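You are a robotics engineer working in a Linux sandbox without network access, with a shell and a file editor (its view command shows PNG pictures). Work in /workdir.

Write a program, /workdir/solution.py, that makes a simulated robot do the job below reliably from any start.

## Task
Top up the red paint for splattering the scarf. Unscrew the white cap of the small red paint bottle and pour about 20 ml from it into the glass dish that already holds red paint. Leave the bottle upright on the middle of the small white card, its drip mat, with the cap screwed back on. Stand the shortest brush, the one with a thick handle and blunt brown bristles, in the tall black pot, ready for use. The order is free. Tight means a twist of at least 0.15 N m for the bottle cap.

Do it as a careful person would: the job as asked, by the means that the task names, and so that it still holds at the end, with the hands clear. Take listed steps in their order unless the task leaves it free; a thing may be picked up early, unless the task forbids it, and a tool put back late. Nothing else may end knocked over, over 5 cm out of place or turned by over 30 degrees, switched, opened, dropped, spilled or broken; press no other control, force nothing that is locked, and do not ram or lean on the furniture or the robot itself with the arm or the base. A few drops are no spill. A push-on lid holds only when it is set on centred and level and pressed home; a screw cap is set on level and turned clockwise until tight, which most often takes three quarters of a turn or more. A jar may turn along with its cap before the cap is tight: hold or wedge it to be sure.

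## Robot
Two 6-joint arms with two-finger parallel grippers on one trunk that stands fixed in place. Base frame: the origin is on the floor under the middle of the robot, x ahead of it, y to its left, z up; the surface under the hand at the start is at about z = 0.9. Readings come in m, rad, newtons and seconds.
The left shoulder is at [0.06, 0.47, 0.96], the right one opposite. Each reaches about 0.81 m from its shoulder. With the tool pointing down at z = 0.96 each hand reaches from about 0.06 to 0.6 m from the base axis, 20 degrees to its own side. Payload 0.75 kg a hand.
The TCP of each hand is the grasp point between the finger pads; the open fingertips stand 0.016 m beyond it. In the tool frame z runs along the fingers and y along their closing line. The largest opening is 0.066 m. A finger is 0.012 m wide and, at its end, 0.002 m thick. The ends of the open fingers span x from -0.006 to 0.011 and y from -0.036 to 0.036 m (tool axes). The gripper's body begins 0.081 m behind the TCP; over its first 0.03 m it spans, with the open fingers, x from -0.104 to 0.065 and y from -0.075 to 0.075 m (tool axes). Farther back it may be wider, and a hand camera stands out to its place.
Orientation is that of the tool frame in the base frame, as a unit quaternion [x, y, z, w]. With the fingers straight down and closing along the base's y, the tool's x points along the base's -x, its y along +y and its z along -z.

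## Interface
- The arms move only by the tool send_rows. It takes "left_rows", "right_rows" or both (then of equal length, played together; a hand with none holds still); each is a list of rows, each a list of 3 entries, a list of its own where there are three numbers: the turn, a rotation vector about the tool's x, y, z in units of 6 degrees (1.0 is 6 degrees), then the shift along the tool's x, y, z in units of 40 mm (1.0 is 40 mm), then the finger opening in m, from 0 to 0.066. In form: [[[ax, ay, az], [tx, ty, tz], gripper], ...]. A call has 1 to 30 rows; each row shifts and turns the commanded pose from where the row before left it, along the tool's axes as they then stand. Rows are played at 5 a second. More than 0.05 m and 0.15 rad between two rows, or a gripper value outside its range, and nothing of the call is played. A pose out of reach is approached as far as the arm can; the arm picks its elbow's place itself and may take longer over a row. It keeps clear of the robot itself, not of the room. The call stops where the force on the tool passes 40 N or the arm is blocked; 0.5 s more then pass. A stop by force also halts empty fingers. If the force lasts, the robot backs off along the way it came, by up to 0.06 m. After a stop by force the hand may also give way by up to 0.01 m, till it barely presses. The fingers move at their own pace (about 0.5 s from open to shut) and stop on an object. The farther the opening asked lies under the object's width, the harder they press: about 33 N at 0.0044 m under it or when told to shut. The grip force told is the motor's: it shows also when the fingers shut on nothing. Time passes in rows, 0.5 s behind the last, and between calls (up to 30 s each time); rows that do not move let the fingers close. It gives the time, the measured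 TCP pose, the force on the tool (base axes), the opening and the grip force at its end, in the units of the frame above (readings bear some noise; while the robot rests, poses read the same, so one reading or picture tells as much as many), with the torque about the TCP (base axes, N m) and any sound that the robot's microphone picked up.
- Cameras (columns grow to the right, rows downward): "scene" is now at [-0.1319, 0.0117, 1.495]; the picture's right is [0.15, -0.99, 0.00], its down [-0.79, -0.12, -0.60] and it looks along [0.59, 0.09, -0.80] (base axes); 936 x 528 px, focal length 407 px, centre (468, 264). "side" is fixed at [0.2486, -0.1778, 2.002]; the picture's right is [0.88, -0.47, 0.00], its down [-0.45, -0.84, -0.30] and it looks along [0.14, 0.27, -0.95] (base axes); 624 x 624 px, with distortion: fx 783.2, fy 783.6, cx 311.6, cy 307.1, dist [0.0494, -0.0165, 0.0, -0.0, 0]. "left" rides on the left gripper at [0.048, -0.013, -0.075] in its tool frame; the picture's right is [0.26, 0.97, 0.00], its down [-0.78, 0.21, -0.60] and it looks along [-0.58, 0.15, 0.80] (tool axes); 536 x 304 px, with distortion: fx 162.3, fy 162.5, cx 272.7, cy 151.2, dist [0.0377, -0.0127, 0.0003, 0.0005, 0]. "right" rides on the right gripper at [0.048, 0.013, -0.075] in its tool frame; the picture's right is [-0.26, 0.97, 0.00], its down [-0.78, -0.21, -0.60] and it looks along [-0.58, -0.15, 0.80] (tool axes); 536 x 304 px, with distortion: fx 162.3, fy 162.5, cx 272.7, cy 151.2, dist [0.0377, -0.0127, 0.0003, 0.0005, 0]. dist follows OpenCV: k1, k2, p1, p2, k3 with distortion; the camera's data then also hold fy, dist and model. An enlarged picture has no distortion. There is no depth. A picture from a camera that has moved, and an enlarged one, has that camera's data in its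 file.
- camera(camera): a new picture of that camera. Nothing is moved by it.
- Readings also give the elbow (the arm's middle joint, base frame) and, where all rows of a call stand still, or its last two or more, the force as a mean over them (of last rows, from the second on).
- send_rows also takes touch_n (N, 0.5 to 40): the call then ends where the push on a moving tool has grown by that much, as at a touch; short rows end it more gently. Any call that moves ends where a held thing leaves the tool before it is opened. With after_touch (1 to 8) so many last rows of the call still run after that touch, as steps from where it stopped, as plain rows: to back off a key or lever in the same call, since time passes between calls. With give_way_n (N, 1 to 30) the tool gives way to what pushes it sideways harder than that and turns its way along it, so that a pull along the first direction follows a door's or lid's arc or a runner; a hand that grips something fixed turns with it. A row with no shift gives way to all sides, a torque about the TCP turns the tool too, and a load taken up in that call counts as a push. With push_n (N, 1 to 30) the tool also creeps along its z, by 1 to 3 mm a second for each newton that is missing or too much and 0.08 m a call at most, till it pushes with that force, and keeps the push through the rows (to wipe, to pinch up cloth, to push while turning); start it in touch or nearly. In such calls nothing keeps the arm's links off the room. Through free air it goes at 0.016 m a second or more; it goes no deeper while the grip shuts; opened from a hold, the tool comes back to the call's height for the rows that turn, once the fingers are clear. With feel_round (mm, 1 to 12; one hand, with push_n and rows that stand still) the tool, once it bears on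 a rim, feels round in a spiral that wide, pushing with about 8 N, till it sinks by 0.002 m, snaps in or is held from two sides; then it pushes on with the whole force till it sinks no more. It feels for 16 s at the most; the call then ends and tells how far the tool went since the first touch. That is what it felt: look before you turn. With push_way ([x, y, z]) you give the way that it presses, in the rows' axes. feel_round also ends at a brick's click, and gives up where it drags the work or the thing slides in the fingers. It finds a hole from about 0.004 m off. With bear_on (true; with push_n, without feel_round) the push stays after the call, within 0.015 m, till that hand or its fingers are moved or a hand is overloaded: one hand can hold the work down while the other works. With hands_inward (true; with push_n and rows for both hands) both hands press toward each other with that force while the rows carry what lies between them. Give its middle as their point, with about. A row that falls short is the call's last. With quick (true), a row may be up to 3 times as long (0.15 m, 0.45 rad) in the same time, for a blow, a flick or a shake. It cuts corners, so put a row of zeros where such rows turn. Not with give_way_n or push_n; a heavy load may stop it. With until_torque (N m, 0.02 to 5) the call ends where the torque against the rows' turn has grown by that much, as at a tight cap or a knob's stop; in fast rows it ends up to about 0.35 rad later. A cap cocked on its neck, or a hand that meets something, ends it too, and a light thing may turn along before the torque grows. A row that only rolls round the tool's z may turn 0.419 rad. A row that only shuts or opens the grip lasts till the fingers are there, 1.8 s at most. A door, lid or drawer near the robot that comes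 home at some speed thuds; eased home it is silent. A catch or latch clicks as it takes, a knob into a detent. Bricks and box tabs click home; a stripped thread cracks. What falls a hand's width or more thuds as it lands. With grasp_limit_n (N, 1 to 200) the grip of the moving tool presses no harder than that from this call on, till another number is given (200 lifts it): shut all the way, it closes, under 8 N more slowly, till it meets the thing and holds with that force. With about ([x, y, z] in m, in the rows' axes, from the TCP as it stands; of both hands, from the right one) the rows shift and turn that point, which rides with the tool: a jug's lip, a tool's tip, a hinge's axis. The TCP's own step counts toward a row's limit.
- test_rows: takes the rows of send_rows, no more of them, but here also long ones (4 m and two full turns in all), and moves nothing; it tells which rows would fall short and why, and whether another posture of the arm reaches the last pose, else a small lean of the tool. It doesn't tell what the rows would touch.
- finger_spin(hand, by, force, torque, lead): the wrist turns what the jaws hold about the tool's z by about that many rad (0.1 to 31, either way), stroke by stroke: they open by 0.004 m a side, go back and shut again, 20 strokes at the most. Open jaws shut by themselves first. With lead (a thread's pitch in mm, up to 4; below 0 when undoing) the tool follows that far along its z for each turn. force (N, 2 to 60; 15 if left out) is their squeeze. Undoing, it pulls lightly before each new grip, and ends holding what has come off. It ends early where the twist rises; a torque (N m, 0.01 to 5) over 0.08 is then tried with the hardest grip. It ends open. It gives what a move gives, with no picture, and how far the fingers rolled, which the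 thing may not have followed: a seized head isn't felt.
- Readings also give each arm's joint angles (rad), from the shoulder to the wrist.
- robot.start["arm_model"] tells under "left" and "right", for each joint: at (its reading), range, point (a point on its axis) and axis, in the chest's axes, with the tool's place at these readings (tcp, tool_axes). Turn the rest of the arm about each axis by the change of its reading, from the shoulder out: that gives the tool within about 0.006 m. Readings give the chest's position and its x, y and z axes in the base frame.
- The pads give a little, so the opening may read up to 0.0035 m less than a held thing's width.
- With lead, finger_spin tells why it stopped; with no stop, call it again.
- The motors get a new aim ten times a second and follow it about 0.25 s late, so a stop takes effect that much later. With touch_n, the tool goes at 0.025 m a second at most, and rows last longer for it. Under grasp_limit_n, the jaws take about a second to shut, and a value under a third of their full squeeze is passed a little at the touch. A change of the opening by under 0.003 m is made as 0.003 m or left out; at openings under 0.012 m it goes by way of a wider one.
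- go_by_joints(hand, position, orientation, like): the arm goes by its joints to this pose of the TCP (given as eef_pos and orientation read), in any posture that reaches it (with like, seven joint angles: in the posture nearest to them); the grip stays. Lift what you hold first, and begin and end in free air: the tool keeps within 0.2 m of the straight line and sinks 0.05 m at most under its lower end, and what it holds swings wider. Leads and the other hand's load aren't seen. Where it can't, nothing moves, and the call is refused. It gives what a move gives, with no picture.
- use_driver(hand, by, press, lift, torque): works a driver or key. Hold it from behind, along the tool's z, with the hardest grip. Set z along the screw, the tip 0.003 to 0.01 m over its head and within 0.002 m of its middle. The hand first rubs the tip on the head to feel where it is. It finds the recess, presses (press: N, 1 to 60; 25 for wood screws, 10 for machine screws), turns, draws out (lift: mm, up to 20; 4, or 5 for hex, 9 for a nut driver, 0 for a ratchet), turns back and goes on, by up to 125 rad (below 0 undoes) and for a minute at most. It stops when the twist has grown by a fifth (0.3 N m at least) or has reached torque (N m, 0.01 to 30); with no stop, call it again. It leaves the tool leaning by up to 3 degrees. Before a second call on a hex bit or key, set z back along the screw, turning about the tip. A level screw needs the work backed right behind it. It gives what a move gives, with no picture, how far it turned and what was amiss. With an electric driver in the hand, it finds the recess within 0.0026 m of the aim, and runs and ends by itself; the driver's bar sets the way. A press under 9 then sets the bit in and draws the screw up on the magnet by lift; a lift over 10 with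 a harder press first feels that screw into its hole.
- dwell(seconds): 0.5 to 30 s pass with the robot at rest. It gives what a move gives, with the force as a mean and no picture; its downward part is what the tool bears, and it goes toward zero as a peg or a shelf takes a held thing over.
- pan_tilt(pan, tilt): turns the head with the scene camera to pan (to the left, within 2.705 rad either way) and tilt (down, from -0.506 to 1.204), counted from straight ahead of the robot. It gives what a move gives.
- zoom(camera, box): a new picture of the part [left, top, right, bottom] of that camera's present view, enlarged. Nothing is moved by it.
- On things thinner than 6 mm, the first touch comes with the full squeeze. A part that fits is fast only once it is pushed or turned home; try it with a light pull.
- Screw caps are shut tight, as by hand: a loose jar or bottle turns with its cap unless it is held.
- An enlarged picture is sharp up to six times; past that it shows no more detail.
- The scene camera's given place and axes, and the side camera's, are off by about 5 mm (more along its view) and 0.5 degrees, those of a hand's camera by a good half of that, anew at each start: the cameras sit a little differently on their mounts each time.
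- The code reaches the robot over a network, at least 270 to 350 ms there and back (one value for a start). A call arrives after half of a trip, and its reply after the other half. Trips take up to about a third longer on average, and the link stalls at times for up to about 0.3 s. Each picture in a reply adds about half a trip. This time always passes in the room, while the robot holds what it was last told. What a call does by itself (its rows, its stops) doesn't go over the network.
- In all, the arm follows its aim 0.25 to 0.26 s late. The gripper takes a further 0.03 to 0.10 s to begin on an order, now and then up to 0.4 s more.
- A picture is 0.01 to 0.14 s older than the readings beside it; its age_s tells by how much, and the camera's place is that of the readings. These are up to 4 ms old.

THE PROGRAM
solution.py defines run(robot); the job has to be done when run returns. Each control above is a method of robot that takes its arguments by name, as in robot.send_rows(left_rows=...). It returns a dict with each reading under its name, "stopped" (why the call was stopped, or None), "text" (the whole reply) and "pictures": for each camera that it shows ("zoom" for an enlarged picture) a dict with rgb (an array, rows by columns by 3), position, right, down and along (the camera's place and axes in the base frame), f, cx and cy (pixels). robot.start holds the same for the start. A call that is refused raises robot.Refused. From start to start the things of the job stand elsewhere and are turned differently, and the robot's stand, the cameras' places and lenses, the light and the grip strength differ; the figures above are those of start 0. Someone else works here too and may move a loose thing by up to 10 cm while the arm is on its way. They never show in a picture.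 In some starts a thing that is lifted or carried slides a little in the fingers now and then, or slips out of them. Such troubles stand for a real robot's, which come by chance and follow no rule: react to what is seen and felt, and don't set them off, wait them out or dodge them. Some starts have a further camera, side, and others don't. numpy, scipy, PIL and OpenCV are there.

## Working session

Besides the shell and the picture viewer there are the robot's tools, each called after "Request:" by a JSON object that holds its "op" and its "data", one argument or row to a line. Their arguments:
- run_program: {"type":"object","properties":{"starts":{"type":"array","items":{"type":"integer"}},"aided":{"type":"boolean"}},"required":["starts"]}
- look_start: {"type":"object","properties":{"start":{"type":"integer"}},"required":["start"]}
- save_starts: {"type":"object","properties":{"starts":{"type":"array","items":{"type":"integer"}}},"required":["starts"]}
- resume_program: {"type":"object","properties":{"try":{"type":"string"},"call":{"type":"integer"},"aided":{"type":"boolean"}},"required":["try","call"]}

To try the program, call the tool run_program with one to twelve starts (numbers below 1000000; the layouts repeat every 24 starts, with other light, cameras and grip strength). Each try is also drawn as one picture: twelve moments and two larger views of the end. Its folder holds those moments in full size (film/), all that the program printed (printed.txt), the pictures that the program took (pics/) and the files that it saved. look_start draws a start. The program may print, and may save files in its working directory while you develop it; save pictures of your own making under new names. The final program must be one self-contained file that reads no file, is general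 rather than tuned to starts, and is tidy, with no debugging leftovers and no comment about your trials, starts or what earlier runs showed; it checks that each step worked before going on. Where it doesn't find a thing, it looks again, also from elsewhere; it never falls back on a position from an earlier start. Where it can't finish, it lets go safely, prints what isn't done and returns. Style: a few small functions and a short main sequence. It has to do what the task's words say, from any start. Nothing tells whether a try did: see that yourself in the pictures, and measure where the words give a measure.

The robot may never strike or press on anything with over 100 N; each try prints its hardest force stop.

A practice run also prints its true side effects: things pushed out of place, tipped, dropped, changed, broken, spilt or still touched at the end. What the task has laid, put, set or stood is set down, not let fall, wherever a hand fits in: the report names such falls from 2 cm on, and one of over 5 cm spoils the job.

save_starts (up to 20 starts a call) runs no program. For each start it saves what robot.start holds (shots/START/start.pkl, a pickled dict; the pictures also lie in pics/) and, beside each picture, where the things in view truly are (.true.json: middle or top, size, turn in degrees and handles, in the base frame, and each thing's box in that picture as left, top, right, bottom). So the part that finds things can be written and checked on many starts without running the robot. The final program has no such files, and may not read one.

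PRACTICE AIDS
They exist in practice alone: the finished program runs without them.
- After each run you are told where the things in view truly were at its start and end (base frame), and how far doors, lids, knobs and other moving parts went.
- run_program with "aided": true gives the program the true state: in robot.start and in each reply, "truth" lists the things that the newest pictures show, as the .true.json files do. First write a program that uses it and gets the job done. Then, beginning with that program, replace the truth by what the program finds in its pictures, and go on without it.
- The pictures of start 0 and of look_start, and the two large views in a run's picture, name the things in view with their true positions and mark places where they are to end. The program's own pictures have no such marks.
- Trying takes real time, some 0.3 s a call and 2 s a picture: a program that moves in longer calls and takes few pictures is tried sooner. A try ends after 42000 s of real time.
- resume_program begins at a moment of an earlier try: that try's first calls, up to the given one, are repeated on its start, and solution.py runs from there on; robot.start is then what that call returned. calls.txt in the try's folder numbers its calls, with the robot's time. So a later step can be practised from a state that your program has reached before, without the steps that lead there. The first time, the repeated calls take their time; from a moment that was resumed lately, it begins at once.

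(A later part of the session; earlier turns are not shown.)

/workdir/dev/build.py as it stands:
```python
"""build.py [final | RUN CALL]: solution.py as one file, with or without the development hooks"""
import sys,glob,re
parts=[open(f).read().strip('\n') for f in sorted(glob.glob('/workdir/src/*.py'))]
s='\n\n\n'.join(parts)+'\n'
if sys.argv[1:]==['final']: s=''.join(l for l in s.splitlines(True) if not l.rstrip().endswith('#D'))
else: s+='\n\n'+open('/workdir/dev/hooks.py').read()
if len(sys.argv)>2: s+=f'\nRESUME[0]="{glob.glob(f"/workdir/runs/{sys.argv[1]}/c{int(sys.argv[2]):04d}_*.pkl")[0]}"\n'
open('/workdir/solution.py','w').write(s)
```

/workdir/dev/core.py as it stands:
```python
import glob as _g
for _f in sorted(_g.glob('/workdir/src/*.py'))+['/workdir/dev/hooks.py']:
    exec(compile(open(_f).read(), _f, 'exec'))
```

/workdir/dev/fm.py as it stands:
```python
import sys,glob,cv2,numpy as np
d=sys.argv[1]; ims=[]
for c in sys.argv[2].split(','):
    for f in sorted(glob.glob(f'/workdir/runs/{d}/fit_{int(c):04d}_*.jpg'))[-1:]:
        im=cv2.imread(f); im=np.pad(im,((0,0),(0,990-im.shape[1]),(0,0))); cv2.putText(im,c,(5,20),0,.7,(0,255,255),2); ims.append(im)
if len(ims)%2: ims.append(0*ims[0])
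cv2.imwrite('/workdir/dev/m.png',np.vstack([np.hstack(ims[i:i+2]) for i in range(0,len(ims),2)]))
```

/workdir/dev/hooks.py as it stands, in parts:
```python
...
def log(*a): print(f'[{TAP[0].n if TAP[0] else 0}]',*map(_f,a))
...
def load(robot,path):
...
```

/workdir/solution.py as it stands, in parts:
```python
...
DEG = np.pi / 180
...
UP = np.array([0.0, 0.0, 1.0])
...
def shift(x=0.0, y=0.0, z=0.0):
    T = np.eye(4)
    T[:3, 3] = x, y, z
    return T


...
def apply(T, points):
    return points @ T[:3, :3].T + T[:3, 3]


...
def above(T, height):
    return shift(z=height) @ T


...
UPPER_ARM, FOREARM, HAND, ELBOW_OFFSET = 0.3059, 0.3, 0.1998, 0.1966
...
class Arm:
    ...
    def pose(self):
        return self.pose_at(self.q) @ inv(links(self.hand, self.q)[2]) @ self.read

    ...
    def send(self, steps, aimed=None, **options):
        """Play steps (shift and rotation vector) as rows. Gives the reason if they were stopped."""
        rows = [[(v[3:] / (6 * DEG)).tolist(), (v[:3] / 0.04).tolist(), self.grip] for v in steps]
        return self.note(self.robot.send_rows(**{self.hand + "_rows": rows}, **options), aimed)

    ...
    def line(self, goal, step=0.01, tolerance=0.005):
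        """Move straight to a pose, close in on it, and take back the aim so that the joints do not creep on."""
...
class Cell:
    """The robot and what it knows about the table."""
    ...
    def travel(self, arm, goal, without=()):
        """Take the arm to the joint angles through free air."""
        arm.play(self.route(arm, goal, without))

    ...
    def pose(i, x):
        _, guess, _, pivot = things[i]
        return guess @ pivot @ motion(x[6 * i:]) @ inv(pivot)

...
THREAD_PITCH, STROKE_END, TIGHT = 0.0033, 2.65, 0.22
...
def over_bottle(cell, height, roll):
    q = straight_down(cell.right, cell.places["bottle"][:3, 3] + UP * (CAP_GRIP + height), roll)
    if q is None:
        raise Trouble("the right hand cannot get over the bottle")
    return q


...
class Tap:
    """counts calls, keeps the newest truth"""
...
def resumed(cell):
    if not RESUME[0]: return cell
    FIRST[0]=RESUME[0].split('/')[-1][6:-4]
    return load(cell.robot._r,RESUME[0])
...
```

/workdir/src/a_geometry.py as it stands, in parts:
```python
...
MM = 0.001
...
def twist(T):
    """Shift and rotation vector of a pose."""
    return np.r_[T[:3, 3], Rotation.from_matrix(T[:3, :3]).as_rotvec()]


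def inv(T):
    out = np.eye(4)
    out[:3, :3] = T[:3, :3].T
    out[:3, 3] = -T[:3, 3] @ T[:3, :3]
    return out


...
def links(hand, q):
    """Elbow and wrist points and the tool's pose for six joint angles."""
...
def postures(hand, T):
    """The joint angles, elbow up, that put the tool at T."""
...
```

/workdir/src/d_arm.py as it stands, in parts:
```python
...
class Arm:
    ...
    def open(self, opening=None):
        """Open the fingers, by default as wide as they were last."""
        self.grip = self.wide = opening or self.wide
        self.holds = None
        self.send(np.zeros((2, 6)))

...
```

```bash
cd /workdir/dev; cat > t21.py <<'EOF'
from core import *
import glob
for f in sorted(glob.glob('/workdir/runs/025_start[35]/c*.pkl')):
    d,arms,n,truth=pickle.load(open(f,'rb'))
    for a in arms:
        q=a['q']; T=links(a['hand'],q)[2]
        ik=[p for p in postures(a['hand'],a['read']) if abs(p-q).max()<.3]
        log(a['hand'], (a['read']-T)[:3,3]/MM, twist(inv(T)@a['read'])[3:]/MM, (ik[0]-q)/MM if ik else None, np.array2string(q,precision=4))
EOF
python t21.py | head -44
```

```text
[0] left [0.186 0.156 0.119] [ 0.1 -3.4  1.4] [-0.7 -1.4  0.8  0.1 -2.7 -2. ] [-0.003 -0.335  1.585  0.002  1.901 -0.003]
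[0] right [-0.014 -0.197  0.319] [-0.1 -3.4  2.6] [-0.9 -1.9  0.4  0.1 -2.   1.8] [-0.002 -0.335  1.585  0.002  1.901  0.002]
[0] left [ 0.168  0.167 -0.222] [-0.  -1.2 -0.8] [-0.9 -0.4  1.1  0.2 -1.8 -0.1] [-0.188 -0.503  1.684  0.021  1.943 -0.173]
[0] right [-0.285  0.078 -0.231] [0.8 0.2 1.3] [ 1.  -1.1  1.6 -0.9 -0.4  2. ] [-0.159 -0.501  1.7   -0.002  1.934 -0.161]
[0] left [-0.03   0.106 -0.01 ] [ 0.2 -0.2  1.2] [-0.8 -0.1  0.1  0.3 -0.1 -1.9] [-0.188 -0.504  1.684  0.021  1.943 -0.175]
[0] right [-0.044 -0.356  0.126] [ 1.3 -0.6  2.6] [-0.7 -0.3 -0.3 -1.2 -0.2  1.6] [-0.197 -0.504  1.686  0.093  1.922 -0.138]
[0] left [ 0.294 -0.035 -0.583] [ 0.815  0.098 -0.102] [-0.7  0.9  0.5 -1.3  1.   1.8] [ 1.532  0.731  1.548  1.405 -1.365 -0.85 ]
[0] right [-0.337 -0.176 -0.356] [-0.8 -2.   0.1] [0.3 0.3 0.6 0.3 1.1 0.4] [ 1.089  0.431  1.04   0.086  1.635 -2.639]
[0] left [-0.381 -0.318 -0.255] [ 2.4 -0.8  0.6] [ 0.8 -0.1  2.3 -2.5 -0.6  2.2] [ 0.597  0.152  2.328  1.161 -1.257 -0.599]
[0] right [ 0.239  0.006 -0.13 ] [ 1.1 -0.1 -0.4] [-0.9  0.8 -0.1  1.2 -1.  -1.9] [ 0.103 -0.323  2.346  0.086  1.093 -2.649]
[0] left [-0.114  0.103  0.534] [ 0.7 -1.  -2.4] [ 0.1 -1.3  1.3 -1.1 -0.3  2.6] [ 1.517  0.735  1.562  1.382 -1.361 -0.84 ]
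[0] right [-0.299  0.064 -0.407] [-1.9 -1.1  0.1] [ 1.1  1.2 -0.7 -1.2  1.3  1.1] [ 1.073  0.485  1.079  0.11   1.587 -2.669]
[0] left [-0.363 -0.016  0.77 ] [ 0.5 -2.8 -1.9] [ 0.7 -0.7  0.6 -1.9 -2.   2.1] [ 1.517  0.735  1.559  1.386 -1.361 -0.846]
[0] right [ 0.127 -0.295  0.339] [ 1.2 -0.4  0.4] [-1.  -0.9  0.4  1.3  0.3 -0.5] [ 1.086  0.454  0.988  0.077  1.681 -2.646]
[0] left [-0.231 -0.071  0.35 ] [ 2.  -1.2  0.2] [ 0.3 -1.1  1.7 -2.2  0.4  0.8] [ 1.517  0.733  1.559  1.386 -1.363 -0.843]
[0] right [-0.312 -0.113  0.386] [1.  0.8 1.5] [ 0.2 -1.9  1.8  0.5 -1.1  1.8] [ 1.086  0.435  1.     0.079  1.662 -2.648]
[0] left [0.11  0.419 0.118] [-0.7 -1.8 -0.6] [-0.2 -0.2  1.4 -1.3 -1.8  2.1] [ 1.517  0.733  1.555  1.382 -1.361 -0.843]
[0] right [-0.373 -0.265  0.588] [-0.1 -1.3 -0.8] [ 0.2 -0.4 -1.3  0.5  2.9 -0.4] [ 1.086  0.442  0.998  0.082  1.669 -2.649]
[0] left [ 0.473  0.185 -0.249] [-2.7  0.5  0.3] [-0.7  1.2 -1.9  1.9 -1.  -1.3] [ 1.517  0.731  1.555  1.381 -1.363 -0.841]
[0] right [ 0.188 -0.161  0.177] [1.8 0.1 1.3] [-2.  -0.4 -0.2  1.8 -0.2 -1.6] [ 0.112 -0.29   2.377  0.082  1.018 -2.641]
[0] left [ 0.373  0.385 -0.449] [-2.7  0.5  0.3] [-0.5  1.2 -0.9  1.8 -1.3 -0.4] [ 1.517  0.731  1.555  1.381 -1.363 -0.841]
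[0] right [-0.415 -0.431 -0.19 ] [-0.2 -2.4  3.3] [-2.6  0.3  0.5  1.3  1.7  0. ] [ 0.112 -0.288  2.374  0.086  1.019 -2.641]
[0] left [ 0.373  0.385 -0.549] [0.119 0.501 0.268] [-0.8  0.   2.  -0.7  0.7  1.8] [ 1.517  0.731  1.555  1.381 -1.363 -0.841]
[0] right [-0.307 -0.323 -0.321] [-0.6 -1.6  0.9] [-1.5  0.6  0.7  0.4  0.5 -0.9] [ 0.105 -0.288  2.374  0.086  1.031 -2.651]
[0] left [-0.314 -0.004  0.422] [ 0.1 -1.4  0.4] [-0.1 -1.4 -0.3  0.1  0.3 -0.4] [-0.002 -0.335  1.585  0.002  1.899 -0.003]
[0] right [-0.712 -0.067 -0.163] [ 1.2 -0.2 -2. ] [ 2.  -1.9  3.2 -1.1 -0.5 -0.6] [0.855 0.08  0.935 0.    2.133 0.857]
[0] left [ 0.085 -0.207  0.295] [ 1.3 -1.5  0.2] [-0.6 -0.3 -0.9  1.7 -0.1 -0.1] [-0.19  -0.506  1.707  0.005  1.941 -0.192]
[0] right [ 0.049 -0.006 -0.104] [-1.2 -1.9  2.1] [-1.5 -1.   1.1  1.6 -1.8  1.1] [-0.171 -0.489  1.688  0.003  1.943 -0.168]
[0] left [-0.222  0.069  0.323] [ 1.7 -1.6 -1.8] [-2.7 -1.  -0.5  2.1  0.3 -0.1] [-0.19  -0.508  1.707  0.005  1.941 -0.194]
[0] right [-0.399  0.028  0.241] [-1.  -1.5  0.2] [-1.7 -1.7  0.3  1.4  0.2 -0.9] [-0.188 -0.501  1.695  0.038  1.96  -0.192]
[0] left [0.218 0.316 0.234] [ 0.982 -0.815 -0.545] [-0.5 -1.6  3.1 -1.6 -0.6  2.1] [ 1.557  0.838  1.34  -1.6    1.482  2.204]
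[0] right [ 0.617 -0.192  0.306] [0.1 0.2 2.3] [-1.3  0.5 -1.8  0.   1.1  1. ] [ 1.084  0.45   1.03   0.037  1.67  -2.641]
[0] left [ 0.234 -0.05  -0.043] [-0.8 -1.   1.4] [-0.2  1.6 -0.8 -0.3  1.5 -0.7] [ 0.967  0.01   2.536 -2.124  1.162  2.655]
[0] right [-0.907  0.21  -0.136] [ 0.  -3.5  1.1] [-0.2 -0.7  1.2  1.9  2.6  0. ] [ 0.101 -0.3    2.33   0.04   1.122 -2.642]
[0] left [-0.203  0.093  0.396] [ 3.2 -0.3  0.4] [ 0.3 -2.8  4.4 -2.1 -2.1  1.5] [ 1.564  0.827  1.349 -1.574  1.473  2.206]
[0] right [-0.258 -0.273 -0.131] [-2.6 -2.   1.4] [ 0.7  1.  -1.1 -1.3  3.   2.1] [ 1.08   0.483  1.089  0.061  1.623 -2.644]
[0] left [-0.552 -0.221  0.379] [ 1.6 -1.1 -2.3] [ 1.1 -0.5  0.5 -1.2  0.3  2.4] [ 1.562  0.827  1.347 -1.567  1.468  2.225]
[0] right [-0.096 -0.3    0.689] [-0.8 -0.9  1.3] [ 0.3 -1.2 -0.4 -1.1  1.1  1.5] [1.068 0.529 0.78  0.08  1.881 1.97 ]
[0] left [-0.045 -0.119 -0.28 ] [-0.6  0.5 -1.6] [ 1.3 -0.3  1.2 -0.7 -0.5  2.7] [-0.166 -0.513  1.723 -0.031  1.89  -0.152]
[0] right [0.045 0.274 0.166] [-1.2 -1.8 -0.5] [-0.2 -0.7 -0.1  1.7 -0.7 -0.1] [-0.215 -0.499  1.698  0.047  1.962 -0.209]
```

```bash
cd /workdir; cat > dev/x2.py <<'EOF'

def run(robot):
    robot = Tap(robot); cell = resumed(Cell(robot)); left, right = cell.arms
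    left.line(above(cell.hold, 0.03), 0.015, 0.01)
    right.line(above(right.pose, 0.12), tolerance=0.01)
    cell.travel(right, over_bottle(cell, 0.1, -STROKE_END), ["bottle"])
    top = right.pose; arm = right
    for name, gain, wrist, off in [('plain',.7,0,(1.5,-1)),('wrist',.7,1,(-1,1.5)),('wrist',.7,1,(1,2)),('wrist',1,1,(-2,-1)),('plain',1,0,(1,2)),('wrist',.5,1,(-1,-2))]:
        arm.line(top, 0.007, 2*MM)
        goal = shift(off[0]*MM, off[1]*MM, -0.03) @ arm.pose; out = []
        for i in range(18):
            e = apply(inv(arm.pose), above(goal, (arm.pose-goal)[2,3])[:3,3]) * gain
            d = arm.pose[:3,:3].T @ (-0.0015 * UP)
            arm.send([np.r_[e + d, wrist * np.cross([0,0,1], e) / HAND]])
            out.append((arm.pose-goal)[:3,3]/MM)
        out = np.array(out)
        print(name, gain, off, 'tilt', twist(inv(goal)@arm.pose)[3:]/DEG)
        for k in range(3): print('  ', ' '.join(f'{v:5.1f}' for v in out[:,k]))
EOF
python dev/build.py 025_start3 383; cat dev/x2.py >> solution.py
```

```text
(no output)
```

Request:
{"op": "resume_program", "data": {
  "try": "025_start3",
  "call": 383,
  "aided": true
}}

```text
start 3: the program ran to its end; ended at 950 s after 143 calls; force stops 0; side effects: red bottle is still touched; red bottle/cap is still touched; picture: runs/029_start3/film.png
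truly, at the start (base frame, m): paint bottle middle [0.501, 0.1, 0.948], turned -90.0 degrees; red paint dish middle [0.508, 0.249, 0.918], turned 75.0 degrees; blank gift card middle [0.425, 0.11, 0.9], turned 0.0 degrees; stencil brush middle [0.385, -0.101, 0.907], turned 84.0 degrees; brush pot middle [0.485, -0.062, 0.962], turned 82.0 degrees; test sheet middle [0.66, 0.46, 0.9], its own corners [[0.56, 0.612, 0.9], [0.55, 0.315, 0.9], [0.76, 0.308, 0.9], [0.77, 0.605, 0.902]], 100% lying open
truly, at the end (base frame, m): paint bottle middle [0.271, -0.033, 0.975], turned -113.0 degrees; red paint dish middle [0.508, 0.249, 0.918], turned 75.0 degrees; blank gift card middle [0.425, 0.11, 0.9], turned 0.0 degrees; stencil brush middle [0.501, -0.06, 0.98], turned 12.0 degrees; brush pot middle [0.485, -0.062, 0.962], turned 82.0 degrees; bottle cap middle [0.271, -0.032, 1.052], turned -15.0 degrees; yellow paint dish middle [0.631, -0.062, 0.918], turned 70.0 degrees; black paint dish middle [0.712, -0.075, 0.918], turned 30.0 degrees
line right [-1.3 -1.1  1.8]
[392] line right [ 0.481  1.007 -0.617]
plain 0.7 (1.5, -1) tilt [-1.15 -1.62 -0.57]
    -1.6  -0.3   0.1   0.8   0.6   0.6   0.0   0.0  -0.0   0.2   0.3   0.2   0.2  -0.1  -0.2  -1.1  -0.9  -0.7
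     2.5   2.3   1.9   1.8   1.2   0.7  -0.7  -0.6  -0.5  -0.1  -0.0  -0.3   0.1  -0.3  -0.1   0.2   0.8   1.0
    25.7  17.8  13.0   7.7   6.1   4.8   3.4   2.7   0.5  -1.8  -2.8  -3.8  -4.8  -6.8  -6.9  -8.7  -9.1 -12.9
[415] line right [-0.2 -0.5  3.5]
wrist 0.7 (-1, 1.5) tilt [-0.98 -2.4  -0.33]
     1.6  -0.2  -0.1   0.0   0.6   0.8   0.7   0.5  -0.6  -0.9   0.0   0.3   0.2   0.2   0.1  -0.2  -0.6  -0.5
     0.3   1.2   0.8   0.9   0.8  -0.1   0.4   0.4   0.8   0.4  -0.2  -0.2  -0.2   0.5   1.1   0.4  -0.4  -0.2
    25.9  24.7  21.3  16.7  13.7   8.3   7.2   6.7   6.6   2.2   2.0   0.4   0.2  -0.1  -3.2  -6.5  -7.7 -10.0
[437] line right [ 0.6 -1.1 -2.1]
wrist 0.7 (1, 2) tilt [-1.05 -0.85 -0.47]
    -0.6   0.5   0.5  -0.3   0.5  -0.4  -0.2  -0.2  -0.5  -0.4  -0.2  -0.2   0.0  -0.0   0.6   0.6   0.4   0.3
    -1.8   1.0   1.9   2.1   0.3  -0.0   0.3   0.3  -0.1   0.2  -0.2  -0.1   0.1   0.6  -0.7  -0.8   0.6  -0.0
    29.0  25.3  20.7  19.2  16.8  12.6  12.3   8.8   6.7   6.7   3.5   3.4   3.0   1.8  -2.0  -2.0  -3.8  -7.0
[463] line right [ 0.9  1.2 -0.9]
wrist 1 (-2, -1) tilt [-1.04 -2.21 -0.66]
     1.1  -0.2  -0.5  -0.4   0.9   0.7   0.4   0.2   0.0   0.0  -0.1  -0.5  -0.4  -0.4  -0.1  -0.4   0.5   0.1
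     1.8   0.2  -0.4  -0.2   0.3   0.5   0.1  -0.2  -0.4   0.5   0.5  -0.3  -0.5  -0.3   0.4   0.3  -0.3   0.9
    29.6  24.9  23.8  23.5  17.3  12.8   9.6   9.5   8.1   6.7   4.2   2.9   0.8   0.9   0.7  -2.6  -2.6  -6.7
[486] line right [-0.238  0.538  0.371]
plain 1 (1, 2) tilt [-0.72 -1.1  -0.35]
     0.0   0.1   0.3   0.3   0.5   0.1  -0.6  -0.3   0.0   0.2  -0.6  -0.7  -0.4   0.2   0.3  -0.0   0.3   0.6
    -0.5  -0.2   0.7   1.3   1.4   1.1  -0.5  -0.3   0.4   0.9  -0.5  -0.6  -0.3   0.5   0.8  -0.3  -0.3   0.2
    30.0  29.7  25.6  21.2  14.0   7.3   6.3   6.3   4.2   4.0  -0.0   0.1   0.3  -0.0  -4.5  -7.3  -7.2  -7.9
[508] line right [-0.6 -0.1  4.9]
wrist 0.5 (-1, -2) tilt [-1.46 -2.45 -0.53]
     1.2   1.0   0.7   0.2   0.3   0.0  -0.1   0.1   0.2  -0.2  -0.4  -0.0   0.7   0.3   0.5   0.2  -0.6  -0.6
     2.4   2.3   1.3   0.7   1.0   0.5   0.2   0.4   0.2  -0.0  -0.3  -0.5  -1.0   0.4   0.8   0.5  -0.0   0.4
    24.9  19.9  17.3  12.9   8.8   8.9   6.6   6.6   3.1   1.0  -0.5  -1.4  -2.2  -3.1  -4.3  -7.6  -8.6  -8.9
```

```bash
cd /workdir; grep -v line runs/029_start3/printed.txt
```

```text
plain 0.7 (1.5, -1) tilt [-1.15 -1.62 -0.57]
    -1.6  -0.3   0.1   0.8   0.6   0.6   0.0   0.0  -0.0   0.2   0.3   0.2   0.2  -0.1  -0.2  -1.1  -0.9  -0.7
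     2.5   2.3   1.9   1.8   1.2   0.7  -0.7  -0.6  -0.5  -0.1  -0.0  -0.3   0.1  -0.3  -0.1   0.2   0.8   1.0
    25.7  17.8  13.0   7.7   6.1   4.8   3.4   2.7   0.5  -1.8  -2.8  -3.8  -4.8  -6.8  -6.9  -8.7  -9.1 -12.9
wrist 0.7 (-1, 1.5) tilt [-0.98 -2.4  -0.33]
     1.6  -0.2  -0.1   0.0   0.6   0.8   0.7   0.5  -0.6  -0.9   0.0   0.3   0.2   0.2   0.1  -0.2  -0.6  -0.5
     0.3   1.2   0.8   0.9   0.8  -0.1   0.4   0.4   0.8   0.4  -0.2  -0.2  -0.2   0.5   1.1   0.4  -0.4  -0.2
    25.9  24.7  21.3  16.7  13.7   8.3   7.2   6.7   6.6   2.2   2.0   0.4   0.2  -0.1  -3.2  -6.5  -7.7 -10.0
wrist 0.7 (1, 2) tilt [-1.05 -0.85 -0.47]
    -0.6   0.5   0.5  -0.3   0.5  -0.4  -0.2  -0.2  -0.5  -0.4  -0.2  -0.2   0.0  -0.0   0.6   0.6   0.4   0.3
    -1.8   1.0   1.9   2.1   0.3  -0.0   0.3   0.3  -0.1   0.2  -0.2  -0.1   0.1   0.6  -0.7  -0.8   0.6  -0.0
    29.0  25.3  20.7  19.2  16.8  12.6  12.3   8.8   6.7   6.7   3.5   3.4   3.0   1.8  -2.0  -2.0  -3.8  -7.0
wrist 1 (-2, -1) tilt [-1.04 -2.21 -0.66]
     1.1  -0.2  -0.5  -0.4   0.9   0.7   0.4   0.2   0.0   0.0  -0.1  -0.5  -0.4  -0.4  -0.1  -0.4   0.5   0.1
     1.8   0.2  -0.4  -0.2   0.3   0.5   0.1  -0.2  -0.4   0.5   0.5  -0.3  -0.5  -0.3   0.4   0.3  -0.3   0.9
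    29.6  24.9  23.8  23.5  17.3  12.8   9.6   9.5   8.1   6.7   4.2   2.9   0.8   0.9   0.7  -2.6  -2.6  -6.7
plain 1 (1, 2) tilt [-0.72 -1.1  -0.35]
     0.0   0.1   0.3   0.3   0.5   0.1  -0.6  -0.3   0.0   0.2  -0.6  -0.7  -0.4   0.2   0.3  -0.0   0.3   0.6
    -0.5  -0.2   0.7   1.3   1.4   1.1  -0.5  -0.3   0.4   0.9  -0.5  -0.6  -0.3   0.5   0.8  -0.3  -0.3   0.2
    30.0  29.7  25.6  21.2  14.0   7.3   6.3   6.3   4.2   4.0  -0.0   0.1   0.3  -0.0  -4.5  -7.3  -7.2  -7.9
wrist 0.5 (-1, -2) tilt [-1.46 -2.45 -0.53]
     1.2   1.0   0.7   0.2   0.3   0.0  -0.1   0.1   0.2  -0.2  -0.4  -0.0   0.7   0.3   0.5   0.2  -0.6  -0.6
     2.4   2.3   1.3   0.7   1.0   0.5   0.2   0.4   0.2  -0.0  -0.3  -0.5  -1.0   0.4   0.8   0.5  -0.0   0.4
    24.9  19.9  17.3  12.9   8.8   8.9   6.6   6.6   3.1   1.0  -0.5  -1.4  -2.2  -3.1  -4.3  -7.6  -8.6  -8.9
```

```bash
cd /workdir; grep -v search runs/025_start4/printed.txt | sed -n '/_pour call/,/close_bottle call/p' | cut -c1-150 | grep -v line; python dev/fm.py 025_start4 $(grep 'held body' runs/025_start4/printed.txt | sed 's/\[\([0-9]*\)\].*/\1/' | head -8 | paste -sd,)
```

```text
== c0293_pour call 293 t 555.0
[302] pour plan 0.014 0.03264 [ 0. 30.]
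[306] level 0.907 [[16.9 10.84] [26.9 9.109]]
[307] level 0.9302 [[16.9 10.8] [26.8 9.126]]
[307] poured -0.0501
[310] held body [ 3.4 -0.4  4.3 -0.2 35.9 -2.5] 0.7177 [true [ -3.9   0.8 -12.9] 3]
[313] tilt 64 [-0.8  0.8  1.  -4.4  2.  -5. ] [[0.517 0.128 0.971] -86 64]
[315] level 0.8837 [[17 10.87] [26.9 9.12]]
[315] poured 0.1207
[318] held body [-2.9 -0.9 -2.8 -0.1 -1.9  0.8] 0.7661 [true [  3.4   1.1 -13.6] 3]
[321] tilt 70 [ 0.2  1.6  0.6 -4.5 -0.9  2.2] [[0.514 0.127 0.965] -81 70]
[323] level 0.8837 [[17 10.69] [26.9 9.16]]
[323] poured 0.09875
[326] held body [ 0.1 -0.5  0.1 -0.1  0.8  3.1] 0.7857 [true [  2.9   1.  -13. ] 3]
[329] tilt 76 [-1.7 -0.2 -0.2  2.3  1.2  2.8] [[0.515 0.127 0.968] -76 76]
[331] level 0.8837 [[16.9 10.84] [26.8 9.177]]
[331] poured -0.06008
[334] held body [ 0.   0.1 -0.1  0.   1.4  0.3] 0.7937 [true [  3.    1.3 -13.3] 3]
[337] tilt 82 [-2.8  0.8 -1.   0.8 -1.7 -3.1] [[0.515 0.128 0.97] -69 82]
[339] level 0.8837 [[16.9 10.93] [26.9 9.058]]
[339] poured -0.01225
[342] held body [ 0.   0.2  0.5  0.1  3.5 -0.6] 0.76 [true [  3.9   1.2 -13.5] 3]
[345] tilt 88 [-1.5 -0.2 -1.5 -1.9 -2.7  2.2] [[0.512 0.126 0.976] -63 88]
[347] level 0.8605 [[19.2 11.08] [26.8 9.204]]
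[347] poured 6.942
[350] held body [ 1.8  0.3  0.3 -0.   9.1 -3. ] 0.7815 [true [  7.6   1.9 -13.5] 3]
[353] tilt 91.85 [-2.   0.1 -0.7 -0.5  3.4 -1.7] [[0.515 0.127 0.979] -59 91]
[355] level 0.9302 [[21.6 12.34] [26.9 9.142]]
[355] poured 14.37
[358] held body [ 0.   0.1 -0.2 -0.  -0.6 -1.8] 0.7563 [true [  7.3   1.5 -13.2] 3]
[361] tilt 93.23 [ 0.5 -0.9 -1.6  1.4  5.   3. ] [[0.514 0.126 0.981] -58 93]
[363] level 0.907 [[22.6 12.15] [26.9 9.258]]
[363] poured 17.51
[366] held body [ 0.6  0.1  0.5 -0.   9.6 -1.6] 0.7155 [true [  8.7   1.1 -13.4] 3]
[369] tilt 93.56 [-0.4 -0.5  0.9 -2.9  0.9  0.5] [[0.514 0.125 0.98] -58 92]
[371] level 0.8837 [[23.1 12.41] [26.8 9.342]]
[371] poured 18.99
== c0371_close_bottle call 371 t 745.4
```

View /workdir/dev/m.png

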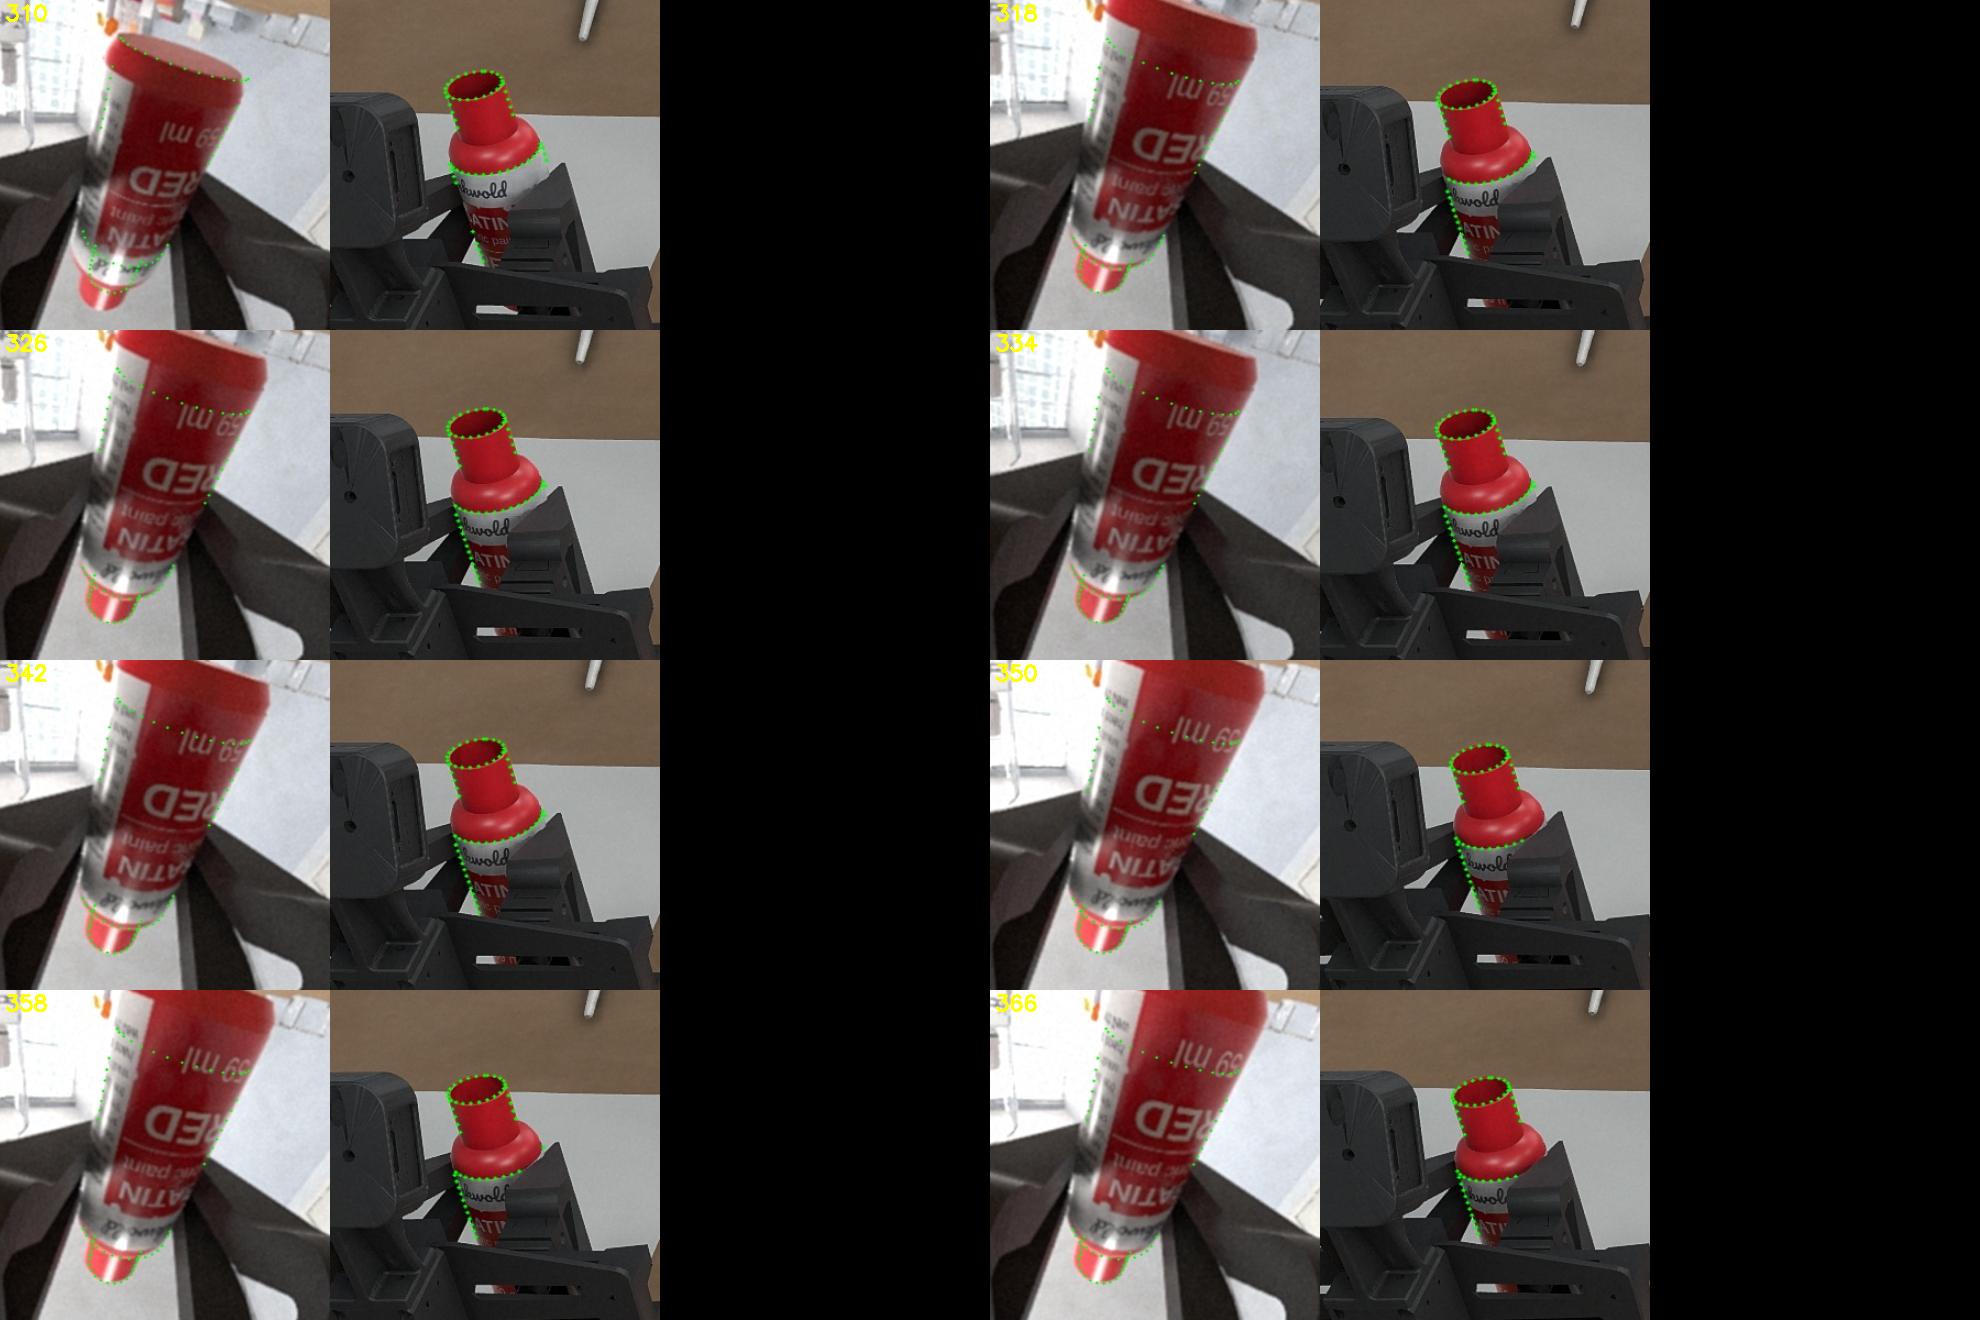

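```bash
cd /workdir; sed -n '/place_bottle call/,$p' runs/025_start5/printed.txt | grep search | tail -14; echo; sed -n '/place_bottle call/,$p' runs/025_start6/printed.txt | grep search | tail -6; ls runs/025_start5/pics | tail -12; cat dev/pm.py dev/off.py; grep -h "search card" runs/025_start*/printed.txt | awk '{print $4}' | paste -sd' '
```

```text
[478] search card 0.9863 [ 0.427 -0.089]
[481] search table edge 0.8202 [ 0.242 -0.306]
[482] search pot 0.8353 [ 0.609 -0.131]
[483] search dish 0.8145 [0.457 0.106]
[484] search bottle 0.7809 [ 0.272 -0.038]
[528] search card 0.33 None
[531] search table edge 0.8211 [ 0.241 -0.45 ]
[532] search pot 0.8356 [ 0.609 -0.131]
[533] search dish 0.7954 [0.457 0.106]
[534] search bottle 0.6715 [ 0.427 -0.09 ]
[540] search card 0.33 None
[544] search card 0.7018 [ 0.428 -0.091]

[450] search bottle 0.8115 [ 0.27  -0.039]
[494] search card 0.7504 [0.418 0.013]
[495] search table edge 0.9577 [ 0.236 -0.45 ]
[496] search pot 0.7541 [ 0.432 -0.137]
[497] search dish 0.8807 [0.391 0.154]
[498] search bottle 0.6848 [0.417 0.016]
589_zoom.json
589_zoom.png
590_zoom.json
590_zoom.png
592_scene.json
592_scene.png
593_zoom.json
593_zoom.png
594_zoom.json
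594_zoom.png
596_scene.json
596_scene.png
import sys,glob,cv2; from mont import mont
d=sys.argv[1]; fs=sorted(glob.glob(f'/workdir/runs/{d}/pics/*.png'))
if len(sys.argv)>2:
    a,b=[int(x) for x in sys.argv[2].split(':')]; fs=[f for f in fs if a<=int(f.split('/')[-1].split('_')[0])<=b]
if len(sys.argv)>3 and sys.argv[3]!='all': fs=[f for f in fs if any(k in f for k in sys.argv[3].split(','))]
w=int(sys.argv[4]) if len(sys.argv)>4 else 536
ims=[cv2.imread(f) for f in fs]; ims=[cv2.resize(i,(w,int(w*i.shape[0]/i.shape[1])),interpolation=cv2.INTER_AREA) for i in ims]
cv2.imwrite('/workdir/dev/m.png',mont(ims,max(1,1650//w),1,[f.split('/')[-1][:-4] for f in fs])); print(len(fs))
"""offline cells from saved starts, with true places"""
from core import *
import json,glob
class Dummy:
    def __init__(s,n): s.start=pickle.load(open(f'/workdir/shots/{n}/start.pkl','rb'))
def offline(n):
    r=Dummy(n); cell=Cell(r)
    things={}
    for f in glob.glob(f'/workdir/shots/{n}/pics/*.true.json'):
        for t in json.load(open(f))['things']: things.setdefault(t['name'],[]).append(t)
    card=things['blank gift card'][0]['centre']
    for k,v in NM.items():
        t=min(things[v],key=lambda t:np.hypot(t['centre'][0]-card[0],t['centre'][1]-card[1]))
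        cell.places[k]=shift(*t['centre'][:2],TABLE)@turn(2,t['yaw']*DEG*(k in('brush','card')))
    cell.places['table edge']=shift(card[0]-.185,0,TABLE)
    bx,by=cell.places['bottle'][:2,3]
    cell.clutter=np.array([[bx+.173,by+.105,.045,1.07],[bx+.13,by-.162,.035,1.07],[bx+.21,by-.175,.035,1.07],[bx+.26,by+.03,.02,1.07]])
    for a in cell.arms:
        a.q=min(a.postures(tool_pose([0.25, -0.5 * SIGN[a.hand], 1.16], 0, np.pi / 2)), key=lambda q: abs(q[3])); a.read=links(a.hand,a.q)[2]
    v=View(r.start['pictures']['scene']); cell.camera=v
    return cell
0.9979 0.998 0.998 0.998 0.998 0.998 0.9979 0.998 0.998 0.998 0.998 0.998 0.9865 0.9983 0.9864 0.9864 0.885 0.9863 0.33 0.33 0.7018 0.833 0.988 0.988 0.988 0.988 0.9999 0.9998 0.7504
```

```bash
cd /workdir/dev; ls ../runs/025_start5/pics | sed -n '/^57[0-9]/p' | grep png | paste -sd' '; python pm.py 025_start5 574:600 zoom 540; python fm.py 025_start5 528 >/dev/null; python pm.py 025_start5 574:600 zoom 540
```

```text
575_zoom.png 576_zoom.png 577_zoom.png 578_zoom.png 579_zoom.png
16
16
```

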